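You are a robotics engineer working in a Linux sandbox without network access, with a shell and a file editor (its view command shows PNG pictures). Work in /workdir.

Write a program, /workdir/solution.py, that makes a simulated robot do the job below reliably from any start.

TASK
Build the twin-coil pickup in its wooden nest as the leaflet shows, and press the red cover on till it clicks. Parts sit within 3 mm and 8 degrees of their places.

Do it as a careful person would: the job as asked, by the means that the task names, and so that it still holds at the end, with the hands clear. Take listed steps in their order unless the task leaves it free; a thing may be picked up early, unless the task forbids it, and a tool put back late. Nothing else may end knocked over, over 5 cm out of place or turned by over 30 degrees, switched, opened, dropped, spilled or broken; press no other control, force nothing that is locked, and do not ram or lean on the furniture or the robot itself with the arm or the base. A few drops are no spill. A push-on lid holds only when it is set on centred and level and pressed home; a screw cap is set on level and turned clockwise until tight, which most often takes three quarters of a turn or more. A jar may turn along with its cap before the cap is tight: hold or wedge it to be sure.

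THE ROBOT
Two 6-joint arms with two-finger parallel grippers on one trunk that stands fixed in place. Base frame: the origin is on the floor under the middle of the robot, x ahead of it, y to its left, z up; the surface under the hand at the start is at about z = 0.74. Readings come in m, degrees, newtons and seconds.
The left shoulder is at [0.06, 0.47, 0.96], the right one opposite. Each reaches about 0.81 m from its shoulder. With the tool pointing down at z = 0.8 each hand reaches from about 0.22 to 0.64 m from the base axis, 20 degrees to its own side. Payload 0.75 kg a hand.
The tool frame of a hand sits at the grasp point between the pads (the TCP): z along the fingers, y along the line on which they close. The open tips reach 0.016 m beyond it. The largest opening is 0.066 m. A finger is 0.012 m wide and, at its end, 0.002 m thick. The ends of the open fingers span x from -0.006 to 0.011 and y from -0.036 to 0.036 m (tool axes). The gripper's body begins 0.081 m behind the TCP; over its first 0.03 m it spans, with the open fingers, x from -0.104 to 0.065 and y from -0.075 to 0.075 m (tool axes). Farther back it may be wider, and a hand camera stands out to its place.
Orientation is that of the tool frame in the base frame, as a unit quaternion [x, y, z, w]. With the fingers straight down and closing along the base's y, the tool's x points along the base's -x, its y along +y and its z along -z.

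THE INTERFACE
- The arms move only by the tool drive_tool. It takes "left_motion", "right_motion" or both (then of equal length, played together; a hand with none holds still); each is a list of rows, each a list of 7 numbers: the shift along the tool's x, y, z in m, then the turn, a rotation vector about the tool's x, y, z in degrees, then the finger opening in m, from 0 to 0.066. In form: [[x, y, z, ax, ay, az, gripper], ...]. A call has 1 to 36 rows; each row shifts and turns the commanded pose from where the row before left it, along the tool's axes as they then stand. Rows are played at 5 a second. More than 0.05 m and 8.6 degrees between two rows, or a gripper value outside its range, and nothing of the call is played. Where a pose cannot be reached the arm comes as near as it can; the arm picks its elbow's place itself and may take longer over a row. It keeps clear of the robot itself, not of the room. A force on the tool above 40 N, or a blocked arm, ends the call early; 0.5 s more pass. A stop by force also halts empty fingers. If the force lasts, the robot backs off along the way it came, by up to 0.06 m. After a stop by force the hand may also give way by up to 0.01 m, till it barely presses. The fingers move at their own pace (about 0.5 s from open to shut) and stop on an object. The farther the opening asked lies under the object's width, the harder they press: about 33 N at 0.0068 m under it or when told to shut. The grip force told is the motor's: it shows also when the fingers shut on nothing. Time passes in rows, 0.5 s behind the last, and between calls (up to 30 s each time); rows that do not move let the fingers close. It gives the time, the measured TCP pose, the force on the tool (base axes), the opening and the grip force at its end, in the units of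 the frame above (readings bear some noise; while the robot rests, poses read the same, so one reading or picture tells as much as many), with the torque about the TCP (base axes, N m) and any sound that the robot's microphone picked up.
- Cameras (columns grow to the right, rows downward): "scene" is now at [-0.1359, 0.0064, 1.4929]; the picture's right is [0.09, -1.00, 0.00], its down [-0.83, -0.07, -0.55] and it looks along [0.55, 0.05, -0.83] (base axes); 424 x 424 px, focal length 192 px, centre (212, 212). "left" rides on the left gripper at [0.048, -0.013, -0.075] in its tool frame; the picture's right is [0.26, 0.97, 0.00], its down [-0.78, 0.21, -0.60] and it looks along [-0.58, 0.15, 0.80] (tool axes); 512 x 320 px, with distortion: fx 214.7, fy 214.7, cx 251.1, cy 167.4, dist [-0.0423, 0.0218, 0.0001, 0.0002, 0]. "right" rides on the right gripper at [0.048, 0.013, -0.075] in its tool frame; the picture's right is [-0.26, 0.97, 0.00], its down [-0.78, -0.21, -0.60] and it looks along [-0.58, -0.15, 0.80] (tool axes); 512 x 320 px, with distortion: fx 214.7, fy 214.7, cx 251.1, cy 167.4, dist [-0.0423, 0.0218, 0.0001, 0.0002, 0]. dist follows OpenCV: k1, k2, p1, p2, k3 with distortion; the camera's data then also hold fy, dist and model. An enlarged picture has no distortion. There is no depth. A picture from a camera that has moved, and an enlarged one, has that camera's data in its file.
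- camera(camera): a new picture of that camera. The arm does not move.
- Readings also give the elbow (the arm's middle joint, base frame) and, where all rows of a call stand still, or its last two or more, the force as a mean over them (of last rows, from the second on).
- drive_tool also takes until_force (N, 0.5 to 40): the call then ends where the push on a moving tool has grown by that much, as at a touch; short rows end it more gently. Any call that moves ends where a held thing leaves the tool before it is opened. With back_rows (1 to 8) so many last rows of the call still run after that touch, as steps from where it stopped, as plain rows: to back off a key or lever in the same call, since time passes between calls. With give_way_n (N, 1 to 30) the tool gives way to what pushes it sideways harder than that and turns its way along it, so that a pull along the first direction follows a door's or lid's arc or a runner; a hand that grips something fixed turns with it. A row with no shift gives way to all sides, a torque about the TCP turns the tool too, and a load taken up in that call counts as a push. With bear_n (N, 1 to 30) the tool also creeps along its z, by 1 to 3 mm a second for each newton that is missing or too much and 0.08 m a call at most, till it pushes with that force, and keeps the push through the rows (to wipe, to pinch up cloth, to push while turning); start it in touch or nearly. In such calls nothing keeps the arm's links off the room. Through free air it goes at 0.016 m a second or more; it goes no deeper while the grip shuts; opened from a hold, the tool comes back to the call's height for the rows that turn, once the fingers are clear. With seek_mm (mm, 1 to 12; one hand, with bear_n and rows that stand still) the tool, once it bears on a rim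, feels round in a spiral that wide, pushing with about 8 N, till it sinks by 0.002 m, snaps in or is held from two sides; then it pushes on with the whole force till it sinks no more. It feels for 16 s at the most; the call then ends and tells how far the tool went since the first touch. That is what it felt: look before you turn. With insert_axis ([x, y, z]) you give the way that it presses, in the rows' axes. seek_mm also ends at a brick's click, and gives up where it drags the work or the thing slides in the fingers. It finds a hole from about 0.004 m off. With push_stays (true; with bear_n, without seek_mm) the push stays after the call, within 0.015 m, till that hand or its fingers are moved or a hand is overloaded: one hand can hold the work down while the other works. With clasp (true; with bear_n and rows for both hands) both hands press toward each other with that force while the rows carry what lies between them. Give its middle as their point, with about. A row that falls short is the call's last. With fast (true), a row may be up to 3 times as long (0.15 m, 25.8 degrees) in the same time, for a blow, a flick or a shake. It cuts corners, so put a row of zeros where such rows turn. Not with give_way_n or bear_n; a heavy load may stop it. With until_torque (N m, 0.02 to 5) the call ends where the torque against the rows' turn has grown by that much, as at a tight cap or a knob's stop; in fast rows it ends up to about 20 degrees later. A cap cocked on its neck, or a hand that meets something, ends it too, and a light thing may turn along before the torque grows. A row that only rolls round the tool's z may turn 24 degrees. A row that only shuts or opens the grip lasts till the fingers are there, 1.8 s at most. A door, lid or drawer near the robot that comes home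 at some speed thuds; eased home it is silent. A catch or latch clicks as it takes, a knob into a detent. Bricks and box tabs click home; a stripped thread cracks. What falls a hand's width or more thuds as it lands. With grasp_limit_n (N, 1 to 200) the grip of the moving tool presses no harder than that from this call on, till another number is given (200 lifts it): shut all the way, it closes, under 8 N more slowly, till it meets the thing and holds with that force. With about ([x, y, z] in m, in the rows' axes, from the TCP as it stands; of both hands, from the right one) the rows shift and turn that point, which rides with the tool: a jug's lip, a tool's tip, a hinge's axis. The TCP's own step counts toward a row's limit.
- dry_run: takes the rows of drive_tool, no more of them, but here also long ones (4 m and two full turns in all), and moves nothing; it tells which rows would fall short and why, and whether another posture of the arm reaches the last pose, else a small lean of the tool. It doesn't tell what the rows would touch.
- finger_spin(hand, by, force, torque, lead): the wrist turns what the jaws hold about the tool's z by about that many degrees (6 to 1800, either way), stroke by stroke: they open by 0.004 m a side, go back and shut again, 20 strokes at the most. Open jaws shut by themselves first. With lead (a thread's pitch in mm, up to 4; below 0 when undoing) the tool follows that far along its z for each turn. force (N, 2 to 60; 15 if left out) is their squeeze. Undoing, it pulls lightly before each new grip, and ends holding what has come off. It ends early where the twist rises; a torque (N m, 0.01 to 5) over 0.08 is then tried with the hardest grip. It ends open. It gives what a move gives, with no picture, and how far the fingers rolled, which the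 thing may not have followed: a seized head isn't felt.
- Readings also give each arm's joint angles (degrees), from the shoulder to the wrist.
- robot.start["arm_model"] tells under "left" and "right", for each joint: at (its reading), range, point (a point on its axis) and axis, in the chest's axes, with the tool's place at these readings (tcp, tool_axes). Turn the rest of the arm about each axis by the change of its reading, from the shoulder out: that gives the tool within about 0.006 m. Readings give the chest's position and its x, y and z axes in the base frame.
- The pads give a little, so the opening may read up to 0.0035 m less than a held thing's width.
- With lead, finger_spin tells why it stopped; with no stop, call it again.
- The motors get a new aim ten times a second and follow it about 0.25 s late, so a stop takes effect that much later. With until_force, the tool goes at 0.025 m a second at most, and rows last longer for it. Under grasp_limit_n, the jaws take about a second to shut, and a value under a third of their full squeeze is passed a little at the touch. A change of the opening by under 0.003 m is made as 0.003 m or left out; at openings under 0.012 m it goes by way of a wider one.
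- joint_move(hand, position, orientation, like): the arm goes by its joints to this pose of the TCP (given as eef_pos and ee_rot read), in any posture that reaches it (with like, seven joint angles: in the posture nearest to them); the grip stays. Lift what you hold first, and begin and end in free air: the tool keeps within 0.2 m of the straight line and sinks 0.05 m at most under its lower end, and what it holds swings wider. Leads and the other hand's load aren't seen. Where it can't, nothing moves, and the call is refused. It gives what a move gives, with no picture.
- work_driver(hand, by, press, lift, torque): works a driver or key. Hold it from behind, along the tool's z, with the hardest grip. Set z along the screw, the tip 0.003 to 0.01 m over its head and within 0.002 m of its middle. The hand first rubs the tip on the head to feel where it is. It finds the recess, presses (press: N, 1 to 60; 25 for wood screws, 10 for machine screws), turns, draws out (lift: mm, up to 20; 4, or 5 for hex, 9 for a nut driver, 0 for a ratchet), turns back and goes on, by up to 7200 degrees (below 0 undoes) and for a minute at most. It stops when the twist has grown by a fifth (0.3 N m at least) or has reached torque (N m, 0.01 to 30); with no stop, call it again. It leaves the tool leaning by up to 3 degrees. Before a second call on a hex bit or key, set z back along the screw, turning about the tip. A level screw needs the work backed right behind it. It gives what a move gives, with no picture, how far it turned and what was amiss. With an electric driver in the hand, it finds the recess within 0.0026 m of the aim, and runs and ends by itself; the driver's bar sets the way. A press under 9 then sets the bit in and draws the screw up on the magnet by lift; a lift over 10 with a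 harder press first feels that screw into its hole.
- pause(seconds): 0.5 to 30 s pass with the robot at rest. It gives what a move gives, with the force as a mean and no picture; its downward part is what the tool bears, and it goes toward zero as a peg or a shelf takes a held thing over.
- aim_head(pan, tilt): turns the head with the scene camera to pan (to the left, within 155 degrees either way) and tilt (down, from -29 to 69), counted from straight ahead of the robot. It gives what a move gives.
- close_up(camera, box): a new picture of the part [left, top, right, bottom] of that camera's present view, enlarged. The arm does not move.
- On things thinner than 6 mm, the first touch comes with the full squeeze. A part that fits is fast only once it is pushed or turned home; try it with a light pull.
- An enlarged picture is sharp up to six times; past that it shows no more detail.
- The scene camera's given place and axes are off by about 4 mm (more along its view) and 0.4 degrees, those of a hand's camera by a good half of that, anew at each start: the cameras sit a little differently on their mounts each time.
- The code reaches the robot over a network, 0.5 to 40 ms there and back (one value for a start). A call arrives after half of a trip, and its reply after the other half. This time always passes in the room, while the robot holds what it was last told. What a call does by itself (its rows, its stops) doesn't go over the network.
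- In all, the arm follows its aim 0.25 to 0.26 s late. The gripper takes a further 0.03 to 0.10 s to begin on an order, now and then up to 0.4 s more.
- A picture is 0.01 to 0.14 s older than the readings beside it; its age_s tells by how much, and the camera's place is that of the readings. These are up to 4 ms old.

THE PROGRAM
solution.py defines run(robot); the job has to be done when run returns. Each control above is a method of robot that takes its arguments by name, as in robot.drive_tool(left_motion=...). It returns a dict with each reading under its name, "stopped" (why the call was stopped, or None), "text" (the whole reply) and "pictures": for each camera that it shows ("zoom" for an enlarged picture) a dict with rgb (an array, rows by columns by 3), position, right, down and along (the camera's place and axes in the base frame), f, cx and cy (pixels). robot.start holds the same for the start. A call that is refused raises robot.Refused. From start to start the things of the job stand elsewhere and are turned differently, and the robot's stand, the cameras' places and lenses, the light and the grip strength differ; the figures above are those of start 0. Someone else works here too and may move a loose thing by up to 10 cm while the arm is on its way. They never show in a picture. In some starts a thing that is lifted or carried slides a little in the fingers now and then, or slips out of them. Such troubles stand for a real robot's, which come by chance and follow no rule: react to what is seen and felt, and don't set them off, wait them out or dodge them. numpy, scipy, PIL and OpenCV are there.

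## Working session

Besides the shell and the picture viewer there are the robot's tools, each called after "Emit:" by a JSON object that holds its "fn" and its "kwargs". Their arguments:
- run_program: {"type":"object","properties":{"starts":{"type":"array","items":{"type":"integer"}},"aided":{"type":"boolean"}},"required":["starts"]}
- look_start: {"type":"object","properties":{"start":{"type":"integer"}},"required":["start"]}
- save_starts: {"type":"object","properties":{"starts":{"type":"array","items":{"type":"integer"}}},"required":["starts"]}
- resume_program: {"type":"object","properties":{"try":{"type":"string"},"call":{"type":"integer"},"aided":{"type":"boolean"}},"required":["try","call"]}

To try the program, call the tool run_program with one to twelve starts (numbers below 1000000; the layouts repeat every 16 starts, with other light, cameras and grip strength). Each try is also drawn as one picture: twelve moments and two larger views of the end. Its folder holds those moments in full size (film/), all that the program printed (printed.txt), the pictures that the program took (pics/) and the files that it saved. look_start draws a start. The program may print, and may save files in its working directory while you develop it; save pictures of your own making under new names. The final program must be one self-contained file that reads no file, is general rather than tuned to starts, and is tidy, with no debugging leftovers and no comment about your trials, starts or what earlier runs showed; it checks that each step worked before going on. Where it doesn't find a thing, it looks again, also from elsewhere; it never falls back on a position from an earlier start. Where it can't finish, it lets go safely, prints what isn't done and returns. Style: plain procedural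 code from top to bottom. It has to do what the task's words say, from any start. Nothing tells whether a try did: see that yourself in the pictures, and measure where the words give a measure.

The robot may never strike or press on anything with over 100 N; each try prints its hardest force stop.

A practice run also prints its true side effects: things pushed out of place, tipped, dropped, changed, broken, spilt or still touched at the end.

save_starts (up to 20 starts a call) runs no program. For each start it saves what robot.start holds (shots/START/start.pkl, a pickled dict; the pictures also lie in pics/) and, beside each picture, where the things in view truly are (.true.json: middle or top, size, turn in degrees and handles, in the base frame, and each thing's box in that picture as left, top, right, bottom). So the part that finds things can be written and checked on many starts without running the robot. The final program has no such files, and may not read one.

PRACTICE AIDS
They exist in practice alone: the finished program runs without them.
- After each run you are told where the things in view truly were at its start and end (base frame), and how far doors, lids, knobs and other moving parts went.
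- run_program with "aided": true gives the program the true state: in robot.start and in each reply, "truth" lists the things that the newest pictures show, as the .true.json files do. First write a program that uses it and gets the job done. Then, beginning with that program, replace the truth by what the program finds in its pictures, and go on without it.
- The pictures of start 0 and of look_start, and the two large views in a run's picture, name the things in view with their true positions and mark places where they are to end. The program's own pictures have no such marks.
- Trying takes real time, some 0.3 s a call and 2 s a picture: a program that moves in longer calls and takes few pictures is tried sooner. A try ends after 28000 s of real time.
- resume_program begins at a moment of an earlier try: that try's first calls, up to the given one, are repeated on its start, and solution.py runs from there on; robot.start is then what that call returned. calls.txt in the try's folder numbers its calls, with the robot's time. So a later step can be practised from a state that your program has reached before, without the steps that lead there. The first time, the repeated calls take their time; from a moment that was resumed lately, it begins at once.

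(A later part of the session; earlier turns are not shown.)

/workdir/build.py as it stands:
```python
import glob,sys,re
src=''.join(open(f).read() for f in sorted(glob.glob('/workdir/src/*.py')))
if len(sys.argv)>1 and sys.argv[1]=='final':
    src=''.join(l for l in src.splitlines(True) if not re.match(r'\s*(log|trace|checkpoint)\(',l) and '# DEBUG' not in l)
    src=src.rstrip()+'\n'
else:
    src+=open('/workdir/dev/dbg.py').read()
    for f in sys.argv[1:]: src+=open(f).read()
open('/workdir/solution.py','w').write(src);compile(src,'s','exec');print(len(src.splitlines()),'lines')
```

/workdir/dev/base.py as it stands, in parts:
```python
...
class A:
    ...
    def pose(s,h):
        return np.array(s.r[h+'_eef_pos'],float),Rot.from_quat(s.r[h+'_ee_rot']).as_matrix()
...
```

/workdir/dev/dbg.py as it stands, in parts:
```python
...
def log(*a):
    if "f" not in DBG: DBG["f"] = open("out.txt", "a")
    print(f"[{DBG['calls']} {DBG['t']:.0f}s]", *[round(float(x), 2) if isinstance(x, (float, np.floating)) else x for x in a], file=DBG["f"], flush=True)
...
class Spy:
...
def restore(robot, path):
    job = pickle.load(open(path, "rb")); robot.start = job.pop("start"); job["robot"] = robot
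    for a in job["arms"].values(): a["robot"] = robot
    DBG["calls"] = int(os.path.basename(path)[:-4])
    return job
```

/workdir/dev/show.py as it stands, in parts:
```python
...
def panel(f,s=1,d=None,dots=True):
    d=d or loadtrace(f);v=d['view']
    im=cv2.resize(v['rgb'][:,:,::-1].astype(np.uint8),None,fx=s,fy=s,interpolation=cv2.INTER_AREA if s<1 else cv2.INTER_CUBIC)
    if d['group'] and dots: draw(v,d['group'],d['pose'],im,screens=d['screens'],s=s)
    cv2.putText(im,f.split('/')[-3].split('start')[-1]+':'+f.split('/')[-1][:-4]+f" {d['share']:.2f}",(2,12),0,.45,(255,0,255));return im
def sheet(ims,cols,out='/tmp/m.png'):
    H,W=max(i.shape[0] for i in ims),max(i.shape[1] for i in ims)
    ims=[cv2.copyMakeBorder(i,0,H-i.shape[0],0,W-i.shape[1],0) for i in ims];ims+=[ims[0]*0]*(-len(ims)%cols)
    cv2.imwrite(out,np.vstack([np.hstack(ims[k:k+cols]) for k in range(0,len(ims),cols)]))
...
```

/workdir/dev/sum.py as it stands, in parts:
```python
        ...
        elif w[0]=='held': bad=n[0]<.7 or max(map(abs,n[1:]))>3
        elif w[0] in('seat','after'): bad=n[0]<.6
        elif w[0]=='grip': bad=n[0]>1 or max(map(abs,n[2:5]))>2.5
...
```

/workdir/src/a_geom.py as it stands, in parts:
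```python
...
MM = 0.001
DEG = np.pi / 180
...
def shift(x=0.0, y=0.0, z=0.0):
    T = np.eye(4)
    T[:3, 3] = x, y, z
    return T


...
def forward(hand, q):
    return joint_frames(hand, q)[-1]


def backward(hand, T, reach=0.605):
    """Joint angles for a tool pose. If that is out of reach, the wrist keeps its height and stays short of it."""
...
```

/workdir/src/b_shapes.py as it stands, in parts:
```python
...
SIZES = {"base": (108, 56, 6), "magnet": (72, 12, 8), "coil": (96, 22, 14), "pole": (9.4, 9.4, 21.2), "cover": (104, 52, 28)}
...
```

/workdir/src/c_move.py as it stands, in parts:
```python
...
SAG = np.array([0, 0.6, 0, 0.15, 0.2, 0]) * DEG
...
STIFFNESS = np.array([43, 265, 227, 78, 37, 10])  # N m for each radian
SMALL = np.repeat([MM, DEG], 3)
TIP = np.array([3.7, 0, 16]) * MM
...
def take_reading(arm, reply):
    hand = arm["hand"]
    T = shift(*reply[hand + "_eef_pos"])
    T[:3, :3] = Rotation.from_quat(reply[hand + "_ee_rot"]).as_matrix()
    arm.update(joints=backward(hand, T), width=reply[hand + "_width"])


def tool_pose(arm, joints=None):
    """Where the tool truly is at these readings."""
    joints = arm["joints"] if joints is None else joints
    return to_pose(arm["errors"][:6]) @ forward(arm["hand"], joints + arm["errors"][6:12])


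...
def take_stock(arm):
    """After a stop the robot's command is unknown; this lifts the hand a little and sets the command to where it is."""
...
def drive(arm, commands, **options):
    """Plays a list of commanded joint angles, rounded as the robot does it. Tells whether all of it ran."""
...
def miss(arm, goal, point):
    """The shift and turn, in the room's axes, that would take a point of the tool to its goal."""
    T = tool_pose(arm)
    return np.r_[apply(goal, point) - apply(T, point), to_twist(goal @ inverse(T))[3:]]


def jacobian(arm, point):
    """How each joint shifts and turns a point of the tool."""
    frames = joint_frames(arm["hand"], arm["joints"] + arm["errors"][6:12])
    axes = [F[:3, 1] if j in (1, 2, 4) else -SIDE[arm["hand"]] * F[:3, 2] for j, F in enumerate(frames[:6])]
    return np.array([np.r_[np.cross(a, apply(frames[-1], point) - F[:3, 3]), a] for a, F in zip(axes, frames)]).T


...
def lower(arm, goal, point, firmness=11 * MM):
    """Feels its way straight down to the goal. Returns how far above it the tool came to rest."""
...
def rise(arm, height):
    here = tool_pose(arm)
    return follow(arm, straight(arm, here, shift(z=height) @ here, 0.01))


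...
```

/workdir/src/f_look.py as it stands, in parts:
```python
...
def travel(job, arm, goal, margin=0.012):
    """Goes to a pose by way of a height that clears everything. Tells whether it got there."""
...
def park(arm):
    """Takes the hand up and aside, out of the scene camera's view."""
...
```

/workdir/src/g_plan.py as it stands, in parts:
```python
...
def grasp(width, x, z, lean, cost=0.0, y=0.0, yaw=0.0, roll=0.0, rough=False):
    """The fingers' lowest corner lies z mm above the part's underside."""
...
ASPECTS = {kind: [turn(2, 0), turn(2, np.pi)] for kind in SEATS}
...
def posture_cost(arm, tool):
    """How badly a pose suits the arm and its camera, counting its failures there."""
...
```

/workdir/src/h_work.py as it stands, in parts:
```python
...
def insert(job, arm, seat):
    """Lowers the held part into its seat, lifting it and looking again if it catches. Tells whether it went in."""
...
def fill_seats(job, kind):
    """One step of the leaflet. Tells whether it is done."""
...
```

```bash
cd /workdir; sed -i "s/elif w\[0\] in('seat','after'): bad=n\[0\]<.6/elif w[0] in('seat','after'): bad=0<n[0]<.6/" dev/sum.py; python3 dev/sum.py 023; grep -E "cover|press|snap" runs/023_start3/out.txt | cut -c1-120;  grep -E "press|snap" runs/023_start13/out.txt | cut -c1-120
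```

```text
== 023_start3 448 705s bas:0 mag:010 coi:00 pol:00000000 cov:0 pre:FFFF 
   168 PLAN coil [356. -109. 747.] right [22. 0. 0. 20. 0. 0.] cost 5.36 aside
   410 grip -3.25 width 50.8 [1.16 -0.62 3.25] [0.92 -0.2 3.12 -0.41 -0.16 0.31]
   431 SEATED cover 4.72 [-0.8 -0.57 3.79 -1.38 -1.03 0.66]
   441 REPLY drive_tool stopped in row 12 (left hand): the force on the tool passed its limit at 40 N (the readings are from after t
== 023_start5 448 684s bas:00 mag:00 coi:00 pol:00000000 cov:0 pre:FT 
   45 check base 0.94 [-1.89 -1.47 -3.56 -0.25 0.24 0.07]
   69 SEATED base 4.91 [2.24 -0.75 2.44 0.22 -2.62 -0. ]
   171 PLAN coil [568. -121. 747.] right [22. 0. 0. 20. 0. 12.] cost 7.78 aside
   216 check pole 0.54 [-0.35 -1.31 -0.08 -0. 0. -0. ]
   289 held 0.98 [0.02 0.1 -0.26 -0.34 -3.9 -0.08]
   302 check pole 0.62 [0.09 -0.24 -0.05 0. 0. 0. ]
   354 held 0.97 [-0.68 0.18 0.01 -0.14 -3.6 -0.11]
   385 PLAN cover [543. 31. 754.] left [52. 0. 0. 43. 0. -6.] cost 7.39 aside
   436 SEATED cover 3.98 [-0.4 -0.44 3.93 0.8 -0.05 0.27]
== 023_start6 512 982s bas:0 mag:000 coi:00 pol:00000000 Not done: cover
   65 PLAN magnet [688. -242. 744.] right [12. 20. 0. 35. 0. -6.] cost 7.82 aside
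   76 grip 3.04 width 25.6 [-2.75 -1.83 -3.04] [-2.75 -1.83 -3.04 0.02 0.44 -0.45]
   unfinished 65 PLAN magnet [688. -242. 744.] right [12. 20. 0. 35. 0. -6.] cost 7.82 aside
   77 PLAN magnet [687. -242. 744.] right [12. 0. 0. 43. 13. 0.] cost 8.99 aside
   100 check magnet 0.9 [-0.34 -2.33 0.2 0. 0.01 10.15]
   unfinished 98 PLAN magnet [667. -230. 744.] right [12. 0. 0. 40. 0. 0.] cost 1.99 [0. 11.6]
   128 PLAN pole [519. -15. 759.] right [9. 0. 0. 25. 0. 0.] cost 5.15 aside
   143 PLAN magnet [502. -22. 744.] right [12. 20. 0. 35. 0. 0.] cost 7.13 aside
   189 SEATED magnet 3.9 [-2.3 -0.07 1.78 -0.03 3.38 0.97]
   386 held 0.94 [-0.52 -0.14 -0.31 0.21 -3.05 0.09]
   427 check pole 0.66 [0.47 0.01 -0.1 0.02 -0.01 0. ]
   451 survey 3 min worth 0.55
   454 by hand [711.64 -93.96 754.01] 3
   458 by hand [656.03 69.86 740. ] 3
   462 by hand [656.39 -70.14 740. ] 3
   464 by hand [656.81 -230.14 740. ] 3
== 023_start9 469 781s bas:00 mag:00 coi:00 pol:0000000012 cov:0 pre:FT 
   9 survey 15 min worth 0.64
   65 SEATED base 5.21 [3.88 0.16 2.52 0.06 -2.85 -0.57]
   156 REPLY drive_tool stopped in row 5 (right hand): the held thing left the tool; the commanded pose is now the measured one ['st
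   165 survey 11 min worth 0.72
   unfinished 145 PLAN coil [427. -59. 747.] right [22. 0. 0. 25. 0. 0.] cost 0.1 [0. 11.6]
   171 grip -1.28 width 21.3 [2.68 4.49 1.28] [1.6 3.06 0.71 0.3 0.09 -0.18]
   185 PLAN coil [566. -133. 747.] right [22. 0. 0. 20. 0. -6.] cost 7.26 aside
   190 grip -0.87 width 21.8 [2.56 2.71 0.87] [2.09 2.63 0.79 0.14 -0.38 0.07]
   205 grip -0.79 width 21.3 [5.4 0.86 0.79] [4.02 1.04 0.68 0.28 -1.38 -0.45]
   229 held 0.99 [0.1 0.07 -0.52 0.07 3.63 0.11]
   404 PLAN cover [576. 145. 754.] left [52. 0. 0. 20. 0. -12.] cost 7.15 aside
== 023_start13 406 656s bas:0 mag:00 coi:00 pol:00000000 cov:0 pre:FFFF 
   332 PLAN pole [327. -176. 745.] right [9. 0. 0. -55. 0. 0.] cost 8.39 [-9.5 -11.6]
   335 check pole 0.6 [-0.04 1.99 1.89 1.98 0. 0. ]
   389 SEATED cover 3.27 [-1.26 -1.89 3.26 1.19 -0.01 -0.02]
== 023_start14 507 791s bas:0 mag:00 coi:00 pol:0101234567801000000 cov:0 pre:FT 
   139 check coil 0.09 [-1.1 0.31 0.03 0. -0. 2.07]
   144 survey 11 min worth 0.55
   unfinished 137 PLAN coil [604. -193. 747.] right [22. 0. 0. 25. 0. 0.] cost 0.11 [0. -11.6]
   155 seat base 0.54 [0.29 -0.69 0.02 0. -0. -0.06]
   179 held 0.91 [-0.19 0.17 0.21 -0.29 -3.75 -0.2 ]
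   187 held 0.9 [-0.68 -0.17 0.1 -0.73 3.55 -0.29]
   244 held 0.91 [0.88 -0.06 -0.05 -0.16 -5.02 -0.12]
   319 check pole 0.55 [-0.16 -0.08 -0.07 -0. -0.01 -0. ]
   442 PLAN cover [598. 6. 754.] right [52. 32. 0. 43. -13. 12.] cost 11.94 aside
   464 check cover 0.99 [-3.56 -1.03 -0.22 0.03 -0.14 -1.26]
[400 641s] PLAN cover [620.  73. 754.] left [52.  0.  0. 35.  0.  0.] cost 0.41 [0. 0.]
[402 645s] check cover 0.99 [-0.01 -0.58  0.32  0.01 -0.02 -0.06]
[424 669s] insert cover 0 short 4.07 stop 0.0 width 50.8
[429 672s] after cover 0.98 [-0.85 -0.54  3.78 -1.12 -1.05  0.69]
[431 674s] after cover 0.98 [-0.78 -0.26  3.5  -1.1  -1.    0.59]
[431 674s] SEATED cover 4.72 [-0.8  -0.57  3.79 -1.38 -1.03  0.66]
[437 683s] press 10 [-1.4   0.97  0.63 -0.21 -0.01 -0.18] False
[438 687s] press 18 [-1.88 -0.27  1.6  -0.12 -0.1  -0.33] False
[439 692s] press 26 [-1.07  0.46  1.67 -0.04 -0.18 -0.24] False
[440 696s] press 33 [-1.2   0.97  1.97  0.04 -0.08 -0.17] False
[443 700s] pressed [ 4.99 -6.01  2.57 -1.54 -1.87  0.16] False
[446 703s] after cover 0.97 [ 0.05  1.05  1.61  0.15 -0.21  0.33]
[448 705s] after cover 0.98 [ 0.    0.49  1.24 -0.03 -0.07  0.14]
[448 705s] SEATED cover 1.27 [ 0.18  0.91  0.95  0.35 -0.35  0.19]
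[395 634s] press 10 [-0.67  0.85 -0.34 -0.17 -0.13  0.16] False
[396 638s] press 18 [ 0.43  1.22  0.27 -0.25 -0.23  0.01] False
[397 643s] press 26 [ 0.92  1.22  0.77 -0.25 -0.25 -0.14] False
[398 647s] press 33 [ 1.07  1.24  0.87 -0.17 -0.31  0.03] False
[399 650s] REPLY drive_tool stopped in row 11 (left hand): the force on the tool passed its limit at 50 N (the readings 
[401 651s] pressed [ 6.16 -5.22  2.84 -2.14 -1.75  0.02] True
```

```bash
cd /workdir && cat > /tmp/a.py <<'E'
exec(open('/workdir/dev/show.py').read())
ims=[]
for r in ('023_start3','023_start13'):
    g=lambda p:sorted(glob.glob(f'/workdir/runs/{r}/dbg/*{p}*'))
    ims+=[panel(f,.75,dots=False) for f in (g('held_cover')[0],g('down_cover')[0],g('after_cover')[1],g('after_cover')[3])]
sheet(ims,4)
E
python3 /tmp/a.py; sed -n '/PLAN cover/,/insert cover/p' runs/023_start13/out.txt | sed -E 's/ +/ /g' | tail -14;  sed -n '/^\[156/,/^\[171.*grip/p' runs/023_start9/out.txt | sed -E 's/ +/ /g' | cut -c1-230
```

```text
[370 609s] seat base 0.0 [0. 0. 0. 0. 0. 0.]
[371 610s] step [ 0.2 0.4 -34.6 -0.4 -0.2 0.1] lead 5.95
[372 611s] step [ -0.5 0.8 -32. -0.3 -0. -0. ] lead 7.37
[373 612s] step [ -0.4 -0. -27.3 -0.4 -0.1 -0.2] lead 6.65
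[374 612s] step [ 0.5 -1. -22.6 -0.6 -0.3 0. ] lead 5.94
[375 613s] step [ 0.3 -1.1 -18.4 -0.7 -0.2 0.1] lead 5.79
[376 614s] step [ 1. -1.5 -13. -0.8 -0.5 0.1] lead 4.44
[377 615s] step [-0.5 0.9 -9.2 -0.2 -0.3 -0.1] lead 4.64
[378 616s] step [-0.2 0.5 -6.6 -0.4 -0.2 0.1] lead 5.71
[379 617s] step [ 0. 0.3 -4.1 -0.4 -0.3 0. ] lead 5.83
[380 618s] step [-0.1 0.6 -3.9 -0.2 -0.4 0.1] lead 8.15
[381 619s] step [-1.2 1.2 -4.2 0. -0.2 -0. ] lead 10.84
[382 620s] step [-1.3 1.2 -4.1 0. -0.2 -0. ] lead 13.2
[382 620s] insert cover 0 short 4.06 stop 0.0 width 50.8
[156 309s] REPLY drive_tool stopped in row 5 (right hand): the held thing left the tool; the commanded pose is now the measured one ['stopped in row 5 (right hand): the held thing left the tool; the commanded pose is now the measu
[165 317s] survey [('pol', [291, -110, 745], 0.95), ('pol', [329, 23, 751], 0.88), ('cov', [576, 145, 754], 0.99), ('pol', [463, 277, 751], 0.92), ('pol', [543, 324, 751], 0.92), ('pol', [373, 305, 751], 0.72), ('coi', [566, -133,
[165 317s] CHECKPOINT
[165 317s] PLAN coil [426. -60. 747.] right [22. 0. 0. 25. 0. 0.] cost 0.1 [ 0. 11.6]
[168 341s] check coil 0.94 [-0.45 0.02 0.52 -0.02 0.02 0.06]
[169 342s] step [ 1.7 2.7 -4. 0.1 -0. -0.1] lead -3.46
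[170 343s] step [ 2.7 4.5 1.3 0.5 -0.3 -0. ] lead -6.21
[171 344s] grip -1.28 width 21.3 [2.68 4.49 1.28] [ 1.6 3.06 0.71 0.3 0.09 -0.18]
```

View /tmp/m.png

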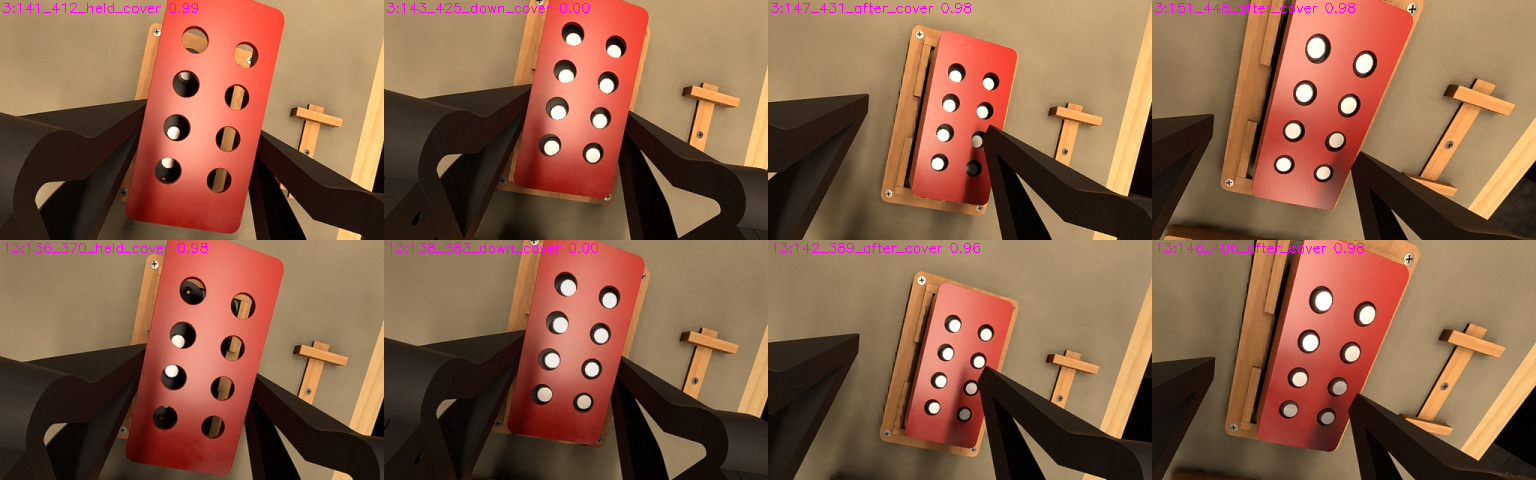

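```bash
cd /workdir && cat > /tmp/x.py <<'E'

def run(robot):
    r0=robot.start
    robot=Spy(robot);job=restore(robot,'/workdir/runs/023_start3/ck/400.pkl')
    arm=job["arms"]["right"]
    def probe(tag):
        q=backward("right",arm["command"]);o=[]
        for s in (1,-1,1,-1):
            drive(arm,[q+s*np.array([4,4,4,4,4,4])*DEG*k for k in (.5,1,1,.75,.5,.25,0,0)]);o.append((arm["joints"]-q)/DEG)
        log(tag,np.mean(o,0))
    probe("base")
    for k in range(2):
        T=arm["command"]=forward("right",arm["joints"])
        r=robot.joint_move(hand="right",position=T[:3,3].tolist(),like=np.insert(arm["joints"]/DEG,2,0).tolist(),orientation=Rotation.from_matrix(T[:3,:3]).as_quat().tolist())
        q0=arm["joints"];take_reading(arm,r);log("moved",(arm["joints"]-q0)/DEG,r["text"][:300])
        if k: arm["command"]=forward("right",arm["joints"])
        probe("measured" if k else "asked")
    global press
    def press(job, arm, kind, pose, x, forces):
        tools = [pose @ shift(x=x) @ aspect @ grasp(0, 0, SIZES[kind][2], lean)["tool"] for aspect in ASPECTS["pole"] for lean in range(0, 45, 5)]
        tool = min(tools, key=lambda T: posture_cost(arm, T) + 10 * T[2, 2] + abs(T[:3, 1] @ pose[:3, 0]))
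        arm["opening"]=0;travel(job, arm, shift(z=0.014) @ tool);h=arm["hand"]
        log("free",robot.pause(seconds=0.5)[h+"_force"],tool[:3,2],arm["joints"]/DEG)
        lower(arm, shift(z=-0.02) @ tool, TIP)
        touch = backward(arm["hand"], arm["command"]);flex = -jacobian(arm, TIP)[2] / STIFFNESS
        for f in (0,5,10,15,20,24,27,30,33):
            ok=drive(arm,[touch+flex*(f-k) for k in (3,2,1,0,0)])
            r=robot.pause(seconds=2);take_reading(arm,r)
            tau=(backward(h,arm["command"])-arm["joints"]+SAG)*STIFFNESS
            log("F",f,r[h+"_force"],np.linalg.solve(jacobian(arm,TIP).T,tau)[:3],miss(arm,tool,TIP)/SMALL)
            if not ok: break
        rise(arm,.03)
    fill_seats(job,"cover")
E
python3 build.py /tmp/x.py
```

```text
1586 lines
```

Emit:
{"fn": "resume_program", "kwargs": {"try": "023_start3", "call": 400, "aided": true}}

```text
start 3: the program ran to its end; ended at 751 s after 77 calls; force stops 1, the hardest at 40 N; side effects: none; picture: runs/024_start3/film.png
truly, at the start (base frame, m): green pickup base middle [0.34, 0.219, 0.752], turned 48.0 degrees; grey bar magnet middle [0.413, 0.125, 0.744], turned -129.0 degrees; wound coil middle [0.35, -0.103, 0.747], turned -132.0 degrees; grey bar magnet middle [0.48, -0.082, 0.744], turned 159.0 degrees; wound coil middle [0.596, -0.107, 0.747], turned 64.0 degrees; steel pole piece middle [0.327, 0.02, 0.75], turned 55.0 degrees; steel pole piece middle [0.397, 0.0, 0.75], turned -157.0 degrees; steel pole piece middle [0.334, 0.123, 0.75], turned -49.0 degrees; steel pole piece middle [0.46, 0.296, 0.75], turned -36.0 degrees; steel pole piece middle [0.308, -0.019, 0.75], turned 18.0 degrees; steel pole piece middle [0.406, 0.037, 0.75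], turned 112.0 degrees; steel pole piece middle [0.6, 0.289, 0.75], turned -60.0 degrees; steel pole piece middle [0.424, -0.147, 0.75], turned -45.0 degrees; red pickup cover middle [0.615, 0.078, 0.754], turned 122.0 degrees; silver knurled nut middle [0.375, 0.355, 0.744], turned -90.0 degrees; silver knurled nut middle [0.435, 0.355, 0.744], turned -90.0 degrees
truly, at the end (base frame, m): green pickup base middle [0.48, 0.046, 0.766], turned 90.0 degrees; grey bar magnet middle [0.491, 0.045, 0.76], turned -90.0 degrees; wound coil middle [0.491, 0.046, 0.771], turned -90.0 degrees; grey bar magnet middle [0.468, 0.046, 0.76], turned -90.0 degrees; wound coil middle [0.468, 0.046, 0.771], turned 91.0 degrees; steel pole piece middle [0.491, 0.056, 0.774], turned 74.0 degrees; steel pole piece middle [0.491, 0.074, 0.774], turned 135.0 degrees; steel pole piece middle [0.468, 0.056, 0.774], turned -30.0 degrees; steel pole piece middle [0.468, 0.036, 0.774], turned -158.0 degrees; steel pole piece middle [0.491, 0.017, 0.774], turned 41.0 degrees; steel pole piece middle [0.468, 0.074, 0.774], turned 131.0 degrees; steel pole piece middle [0.491, 0.036, 0.774], turned -90.0 degrees; steel pole piece middle [0.468, 0.018, 0.774], turned 15.0 degrees; red pickup cover middle [0.48, 0.046, 0.77], turned 90.0 degrees; brown carton left bottom flap middle [0.378, -0.465, 0.748], turned to 0.0 degrees (shut 90.0, open 0.0); brown carton front bottom flap middle [0.374, -0.495, 0.742], turned to 0.0 degrees (shut 90.0, open 0.0)
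truly, parts that move: brown carton left bottom flap turns from 90 (shut) to 0 (open) degrees: 0 at the start, 0 to 0 on the way, 0 at the end; brown carton front bottom flap turns from 90 (shut) to 0 (open) degrees: 0 at the start, 0 to 0 on the way, 0 at the end; brown carton left wall turns from 90 (shut) to 0 (open) degrees: 2 at the start, 2 to 2 on the way, 2 at the end
```

```bash
cd /workdir && grep -vE "step|CHECK|seat base|after|held|grip|check" runs/024_start3/out.txt | sed -E 's/ +/ /g' | cut -c1-170
```

```text
[404 649s] base [-0.48 -0.09 0.26 0.8 0. -0.66]
[405 650s] moved [-0. -0.05 0.1 0. -0.05 -0. ] time: 650.1
left_eef_pos: [0.4855, 0.0182, 0.8343]
left_ee_rot: [0.761, -0.611, 0.187, 0.113]
left_force: [2.4, -2.2, -2.1]
left_wrist_torque: [-0.05, 0.0, 0.04]
left_width: 0.0657
left_joint angles: [43.1, 47.7, 0.0, 62.4, 15.1, 48.1, 137.6]
left_elbow: [0.2511, 0.291, 1.118]
r
[409 659s] asked [ 0.08 0.57 0.4 -0.08 -0.07 0.09]
[410 659s] moved [ 0.16 0.03 0.01 -0.08 0.05 0.27] time: 659.4
left_eef_pos: [0.4864, 0.0175, 0.8379]
left_ee_rot: [0.76, -0.611, 0.189, 0.114]
left_force: [2.4, -2.7, -2.8]
left_wrist_torque: [-0.02, -0.04, -0.03]
left_width: 0.0657
left_joint angles: [43.1, 47.4, 0.0, 62.3, 15.1, 48.2, 137.6]
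left_elbow: [0.251, 0.291, 1.1191]
[414 668s] measured [-0.43 0.4 0.51 0.12 -0.05 -0.59]
[414 668s] PLAN cover [620. 73. 754.] left [52. 0. 0. 35. 0. 0.] cost 0.41 [0. 0.]
[440 698s] insert cover 0 short 1.07 stop 0.0 width 50.8
[447 703s] SEATED cover 1.75 [ 0.31 -0.86 1.7 -0.16 0.05 -0.24]
[449 708s] free [2.6, -1.6, 3.2] [ 0. -0.26 -0.97] [ 42.62 50.9 57.96 9.52 59.13 126.38]
[455 714s] REPLY drive_tool None ['heard: snap']
[456 717s] F 0 [3.7, -2.0, 13.0] [ 9.5 -8.38 -11.19] [-1.06 2.9 1.84 0.39 0.12 -0.24]
[458 721s] F 5 [2.1, -2.3, 13.3] [ 11.42 -10.03 -16.4 ] [-0.76 2.7 1.84 0.39 0.12 -0.24]
[460 725s] F 10 [6.8, -6.3, 17.9] [ 12.33 -10.97 -21.61] [-0.08 2.08 2.14 0.22 -0.04 -0.13]
[462 729s] F 15 [3.9, -2.5, 20.5] [ 7.39 -6.87 -27.04] [ 0.46 1.29 2.09 0.06 -0.35 0. ]
[464 733s] F 20 [9.7, -7.7, 24.5] [ 11.9 -10.53 -32.21] [ 0.52 1.11 2.26 -0.11 -0.19 -0.03]
[466 737s] F 24 [7.3, -8.2, 25.9] [ 14.49 -12.91 -36.03] [ 0.5 1.16 2.33 0.06 -0.2 -0.11]
[468 741s] F 27 [14.3, -13.9, 31.4] [ 17.65 -16.02 -38.82] [ 0.54 1.15 2.36 0.24 -0.36 -0.08]
[472 746s] F 30 [-2.8, 2.9, 6.1] [ 9.03 -7.81 -3.95] [ 6.1 -2.72 1.49 -0.98 -1.76 -0.02]
[477 751s] SEATED cover 0.5 [ 0.43 0.12 0.25 -0.06 0.28 0.19]
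```

```bash
cd /workdir
cat > /tmp/a.py <<'E'
import glob,re
for d in sorted(glob.glob('/workdir/runs/02[23]*'))[2:]:
    o=[];prev=False;hand=''
    for l in open(d+'/out.txt'):
        if 'PLAN' in l: hand='L' if 'left' in l else 'r';o.append(hand);n=0
        if 'survey' in l: o.append('|')
        st='step' in l
        if st and not prev and n<1: o[-1]+=f"{float(l.split()[-1]):.0f}";n+=1
        prev=st
    print(d[-8:],' '.join(o))
E
python3 /tmp/a.py; sed -n '/^\[145/,/^\[156/p' runs/023_start9/out.txt | sed -E 's/ +/ /g' | cut -c1-100; sed -n 155,168p runs/023_start9/calls.txt | tr '\n' ';'
```

```text
_start11 | L3 L3 r6 r6 r4 r6 r9 r7 r1 r9 r6 r6 r7 r8 r3 r2
2_start7 | L6 r3 r6 r8 r6 L3 r8 r7 r4 L3 r5 r7 L6 r3 r r2
_start13 | r5 r6 r3 r2 r6 L5 r3 r6 L7 L7 r1 L5 r4 L4
_start14 | r6 r6 r6 r6 r | r7 L8 r8 r5 L6 r4 L6 L7 r5 r2 r4 r6
3_start3 | L7 r5 L6 r3 r4 L6 L8 L7 L8 r7 L8 L7 L5 L5 L5
3_start5 | r7 L6 r6 L6 r7 r3 r4 L6 L6 L6 L5 L8 L6 L7 L7 L8 L6
3_start6 | r6 r4 r2 r r4 r7 r2 r8 r4 r2 r5 r7 r5 r8 r6 r3 r3 L4 r5 | |
3_start9 | L6 r9 L4 r6 r8 | r-3 r-8 r-6 L4 L3 r-7 r-2 L1 r-6 L5 L-3 L-0 L1
[145 287s] seat base 0.87 [ 0.15 -0.62 0.9 0.1 -0.01 0.08]
[145 287s] after magnet 0.97 [ 0.34 -0.42 -0.47 -0.7 -0.12 -0.44]
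[145 287s] SEATED magnet -0.52 [ 0.39 -0.3 -0.68 -0.38 -0.25 -0.42]
[145 287s] CHECKPOINT
[145 287s] PLAN coil [427. -59. 747.] right [22. 0. 0. 25. 0. 0.] cost 0.1 [ 0. 11.6]
[148 300s] check coil 0.94 [-0.4 -0.06 0.47 -0.01 0.01 0.11]
[149 301s] step [ -0.5 -1.1 -14.2 -0.4 0.5 0.2] lead 7.54
[150 302s] step [ 0.7 -0.4 -9.6 0. 0.2 -0.1] lead 7.06
[151 303s] step [ 0.2 -0.4 -6.7 -0.1 0.3 -0. ] lead 8.06
[152 304s] step [ 0.3 -0.2 -4.2 -0.1 0.3 -0.2] lead 8.27
[153 305s] step [ 0.6 -0. -1.4 0. 0.2 -0. ] lead 7.95
[154 306s] step [ 0.9 0.1 1.2 0. 0.2 -0.2] lead 6.89
[155 307s] grip -1.2 width 21.1 [0.89 0.11 1.2 ] [ 0.7 0.21 1.3 0.02 0.18 -0.17]
[156 309s] REPLY drive_tool stopped in row 5 (right hand): the held thing left the tool; the command
155 307.1 s drive_tool;156 309.0 s drive_tool;157 309.9 s drive_tool;158 310.7 s joint_move;159 311.7 s drive_tool;160 313.0 s drive_tool;161 317.2 s drive_tool;162 317.2 s close_up;163 320.7 s close_up;164 324.2 s close_up;165 327.1 s close_up;166 338.2 s drive_tool;167 340.8 s drive_tool;168 340.8 s close_up;
```

```bash
cd /workdir && cat > /tmp/x.py <<'E'

def run(robot):
    r0=robot.start
    robot=Spy(robot);job=restore(robot,'/workdir/runs/023_start9/ck/145.pkl')
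    def probe(arm,tag):
        h=arm["hand"];q=backward(h,arm["command"]);o=[]
        for s in (1,-1,1,-1):
            drive(arm,[q+s*np.array([4,4,4,4,4,4])*DEG*k for k in (.5,1,1,.75,.5,.25,0,0)]);o.append((arm["joints"]-q))
        m=np.mean(o,0);log(h,tag,m/DEG,(forward(h,q+m)-forward(h,q))[:3,3]/MM)
    arm=job["arms"]["right"];take_reading(arm,r0);arm["command"]=forward("right",arm["joints"])
    rise(arm,0.12);probe(arm,"after stop");probe(job["arms"]["left"],"other")
    for k in range(2):
        take_stock(arm);log("asked-measured",(arm["command"]-forward("right",arm["joints"]))[:3,3]/MM);probe(arm,"stock")
    T=tool_pose(arm)
    for k in range(3):
        park(arm);travel(job,arm,T);probe(arm,"parked")
E
python3 build.py /tmp/x.py
```

```text
1569 lines
```

Emit:
{"fn": "resume_program", "kwargs": {"try": "023_start9", "call": 156, "aided": true}}

```text
start 9: the program ran to its end; ended at 416 s after 42 calls; force stops 0; side effects: none; picture: runs/025_start9/film.png
truly, at the start (base frame, m): green pickup base middle [0.291, 0.175, 0.752], turned -72.0 degrees; grey bar magnet middle [0.351, 0.022, 0.744], turned 89.0 degrees; wound coil middle [0.566, -0.131, 0.747], turned -51.0 degrees; grey bar magnet middle [0.294, -0.132, 0.744], turned -14.0 degrees; wound coil middle [0.428, -0.057, 0.747], turned -5.0 degrees; steel pole piece middle [0.294, -0.109, 0.745], turned 166.0 degrees; steel pole piece middle [0.545, 0.326, 0.75], turned -73.0 degrees; steel pole piece middle [0.307, -0.068, 0.75], turned 29.0 degrees; steel pole piece middle [0.374, 0.306, 0.75], turned 99.0 degrees; steel pole piece middle [0.465, 0.278, 0.75], turned -56.0 degrees; steel pole piece middle [0.55, 0.053, 0.75], turned 17.0 degrees;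 steel pole piece middle [0.33, 0.024, 0.75], turned -101.0 degrees; steel pole piece middle [0.523, -0.019, 0.75], turned -70.0 degrees; red pickup cover middle [0.577, 0.147, 0.754], turned -120.0 degrees; silver knurled nut middle [0.325, 0.355, 0.744], turned -90.0 degrees; silver knurled nut middle [0.385, 0.355, 0.744], turned -90.0 degrees
truly, at the end (base frame, m): green pickup base middle [0.431, 0.045, 0.766], turned 90.0 degrees; grey bar magnet middle [0.419, 0.044, 0.76], turned 90.0 degrees; wound coil middle [0.566, -0.131, 0.747], turned -51.0 degrees; grey bar magnet middle [0.443, 0.045, 0.76], turned -90.0 degrees; wound coil middle [0.427, -0.058, 0.747], turned 1.0 degrees; steel pole piece middle [0.294, -0.109, 0.745], turned 165.0 degrees; steel pole piece middle [0.545, 0.326, 0.75], turned -73.0 degrees; steel pole piece middle [0.307, -0.068, 0.75], turned 29.0 degrees; steel pole piece middle [0.374, 0.306, 0.75], turned 99.0 degrees; steel pole piece middle [0.465, 0.278, 0.75], turned -56.0 degrees; steel pole piece middle [0.55, 0.053, 0.75], turned 17.0 degrees; steel pole piece middle [0.33, 0.024, 0.75], turned -101.0 degrees; steel pole piece middle [0.523, -0.019, 0.75], turned -70.0 degrees; red pickup cover middle [0.577, 0.147, 0.754], turned -120.0 degrees; tapered control panel middle [0.32, 0.5, 0.751], turned -90.0 degrees; red tape gun middle [0.439, -0.278, 0.769], turned 5.0 degrees
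truly, parts that move: brown carton left bottom flap turns from 90 (shut) to 0 (open) degrees: 0 at the start, 0 to 0 on the way, 0 at the end; brown carton front bottom flap turns from 90 (shut) to 0 (open) degrees: 0 at the start, 0 to 0 on the way, 0 at the end
```

```bash
cd /workdir && cat runs/025_start9/out.txt | sed -E 's/ +/ /g' | cut -c1-170
```

```text
[150 321s] right after stop [ 0.04 0.19 0.21 0.09 -0.1 0.08] [-0.93 -0.18 -3.13]
[154 329s] left other [-0.5 0.29 0.07 0.37 0.06 -0.61] [-0.31 0.79 -1.56]
[156 331s] asked-measured [ 0.6 -0.2 2.3]
[160 340s] right stock [0.03 1.53 0.33 0.02 0.16 0.15] [ -1.45 -1.7 -16.54]
[162 341s] asked-measured [ 0.6 -0.4 2.5]
[166 350s] right stock [0.01 1.42 0.52 0.05 0. 0.01] [ -1.45 -1.82 -16.47]
[173 372s] right parked [ 0.01 1.38 0.5 0.09 0.07 -0.03] [ -1.8 -2.14 -16.01]
[180 394s] right parked [-0.01 1.59 0.28 0.15 -0.07 -0.01] [ -1.16 -1. -16.75]
[187 416s] right parked [-0.04 1.39 0.42 0.25 0.04 -0.09] [ -1.6 -1.83 -15.81]
```

```bash
cd /workdir && wc -l src/*.py
```

```text
  113 src/a_geom.py
  125 src/b_shapes.py
  165 src/c_move.py
  174 src/d_fit.py
  169 src/e_find.py
  260 src/f_look.py
  177 src/g_plan.py
  332 src/h_work.py
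 1515 total
```

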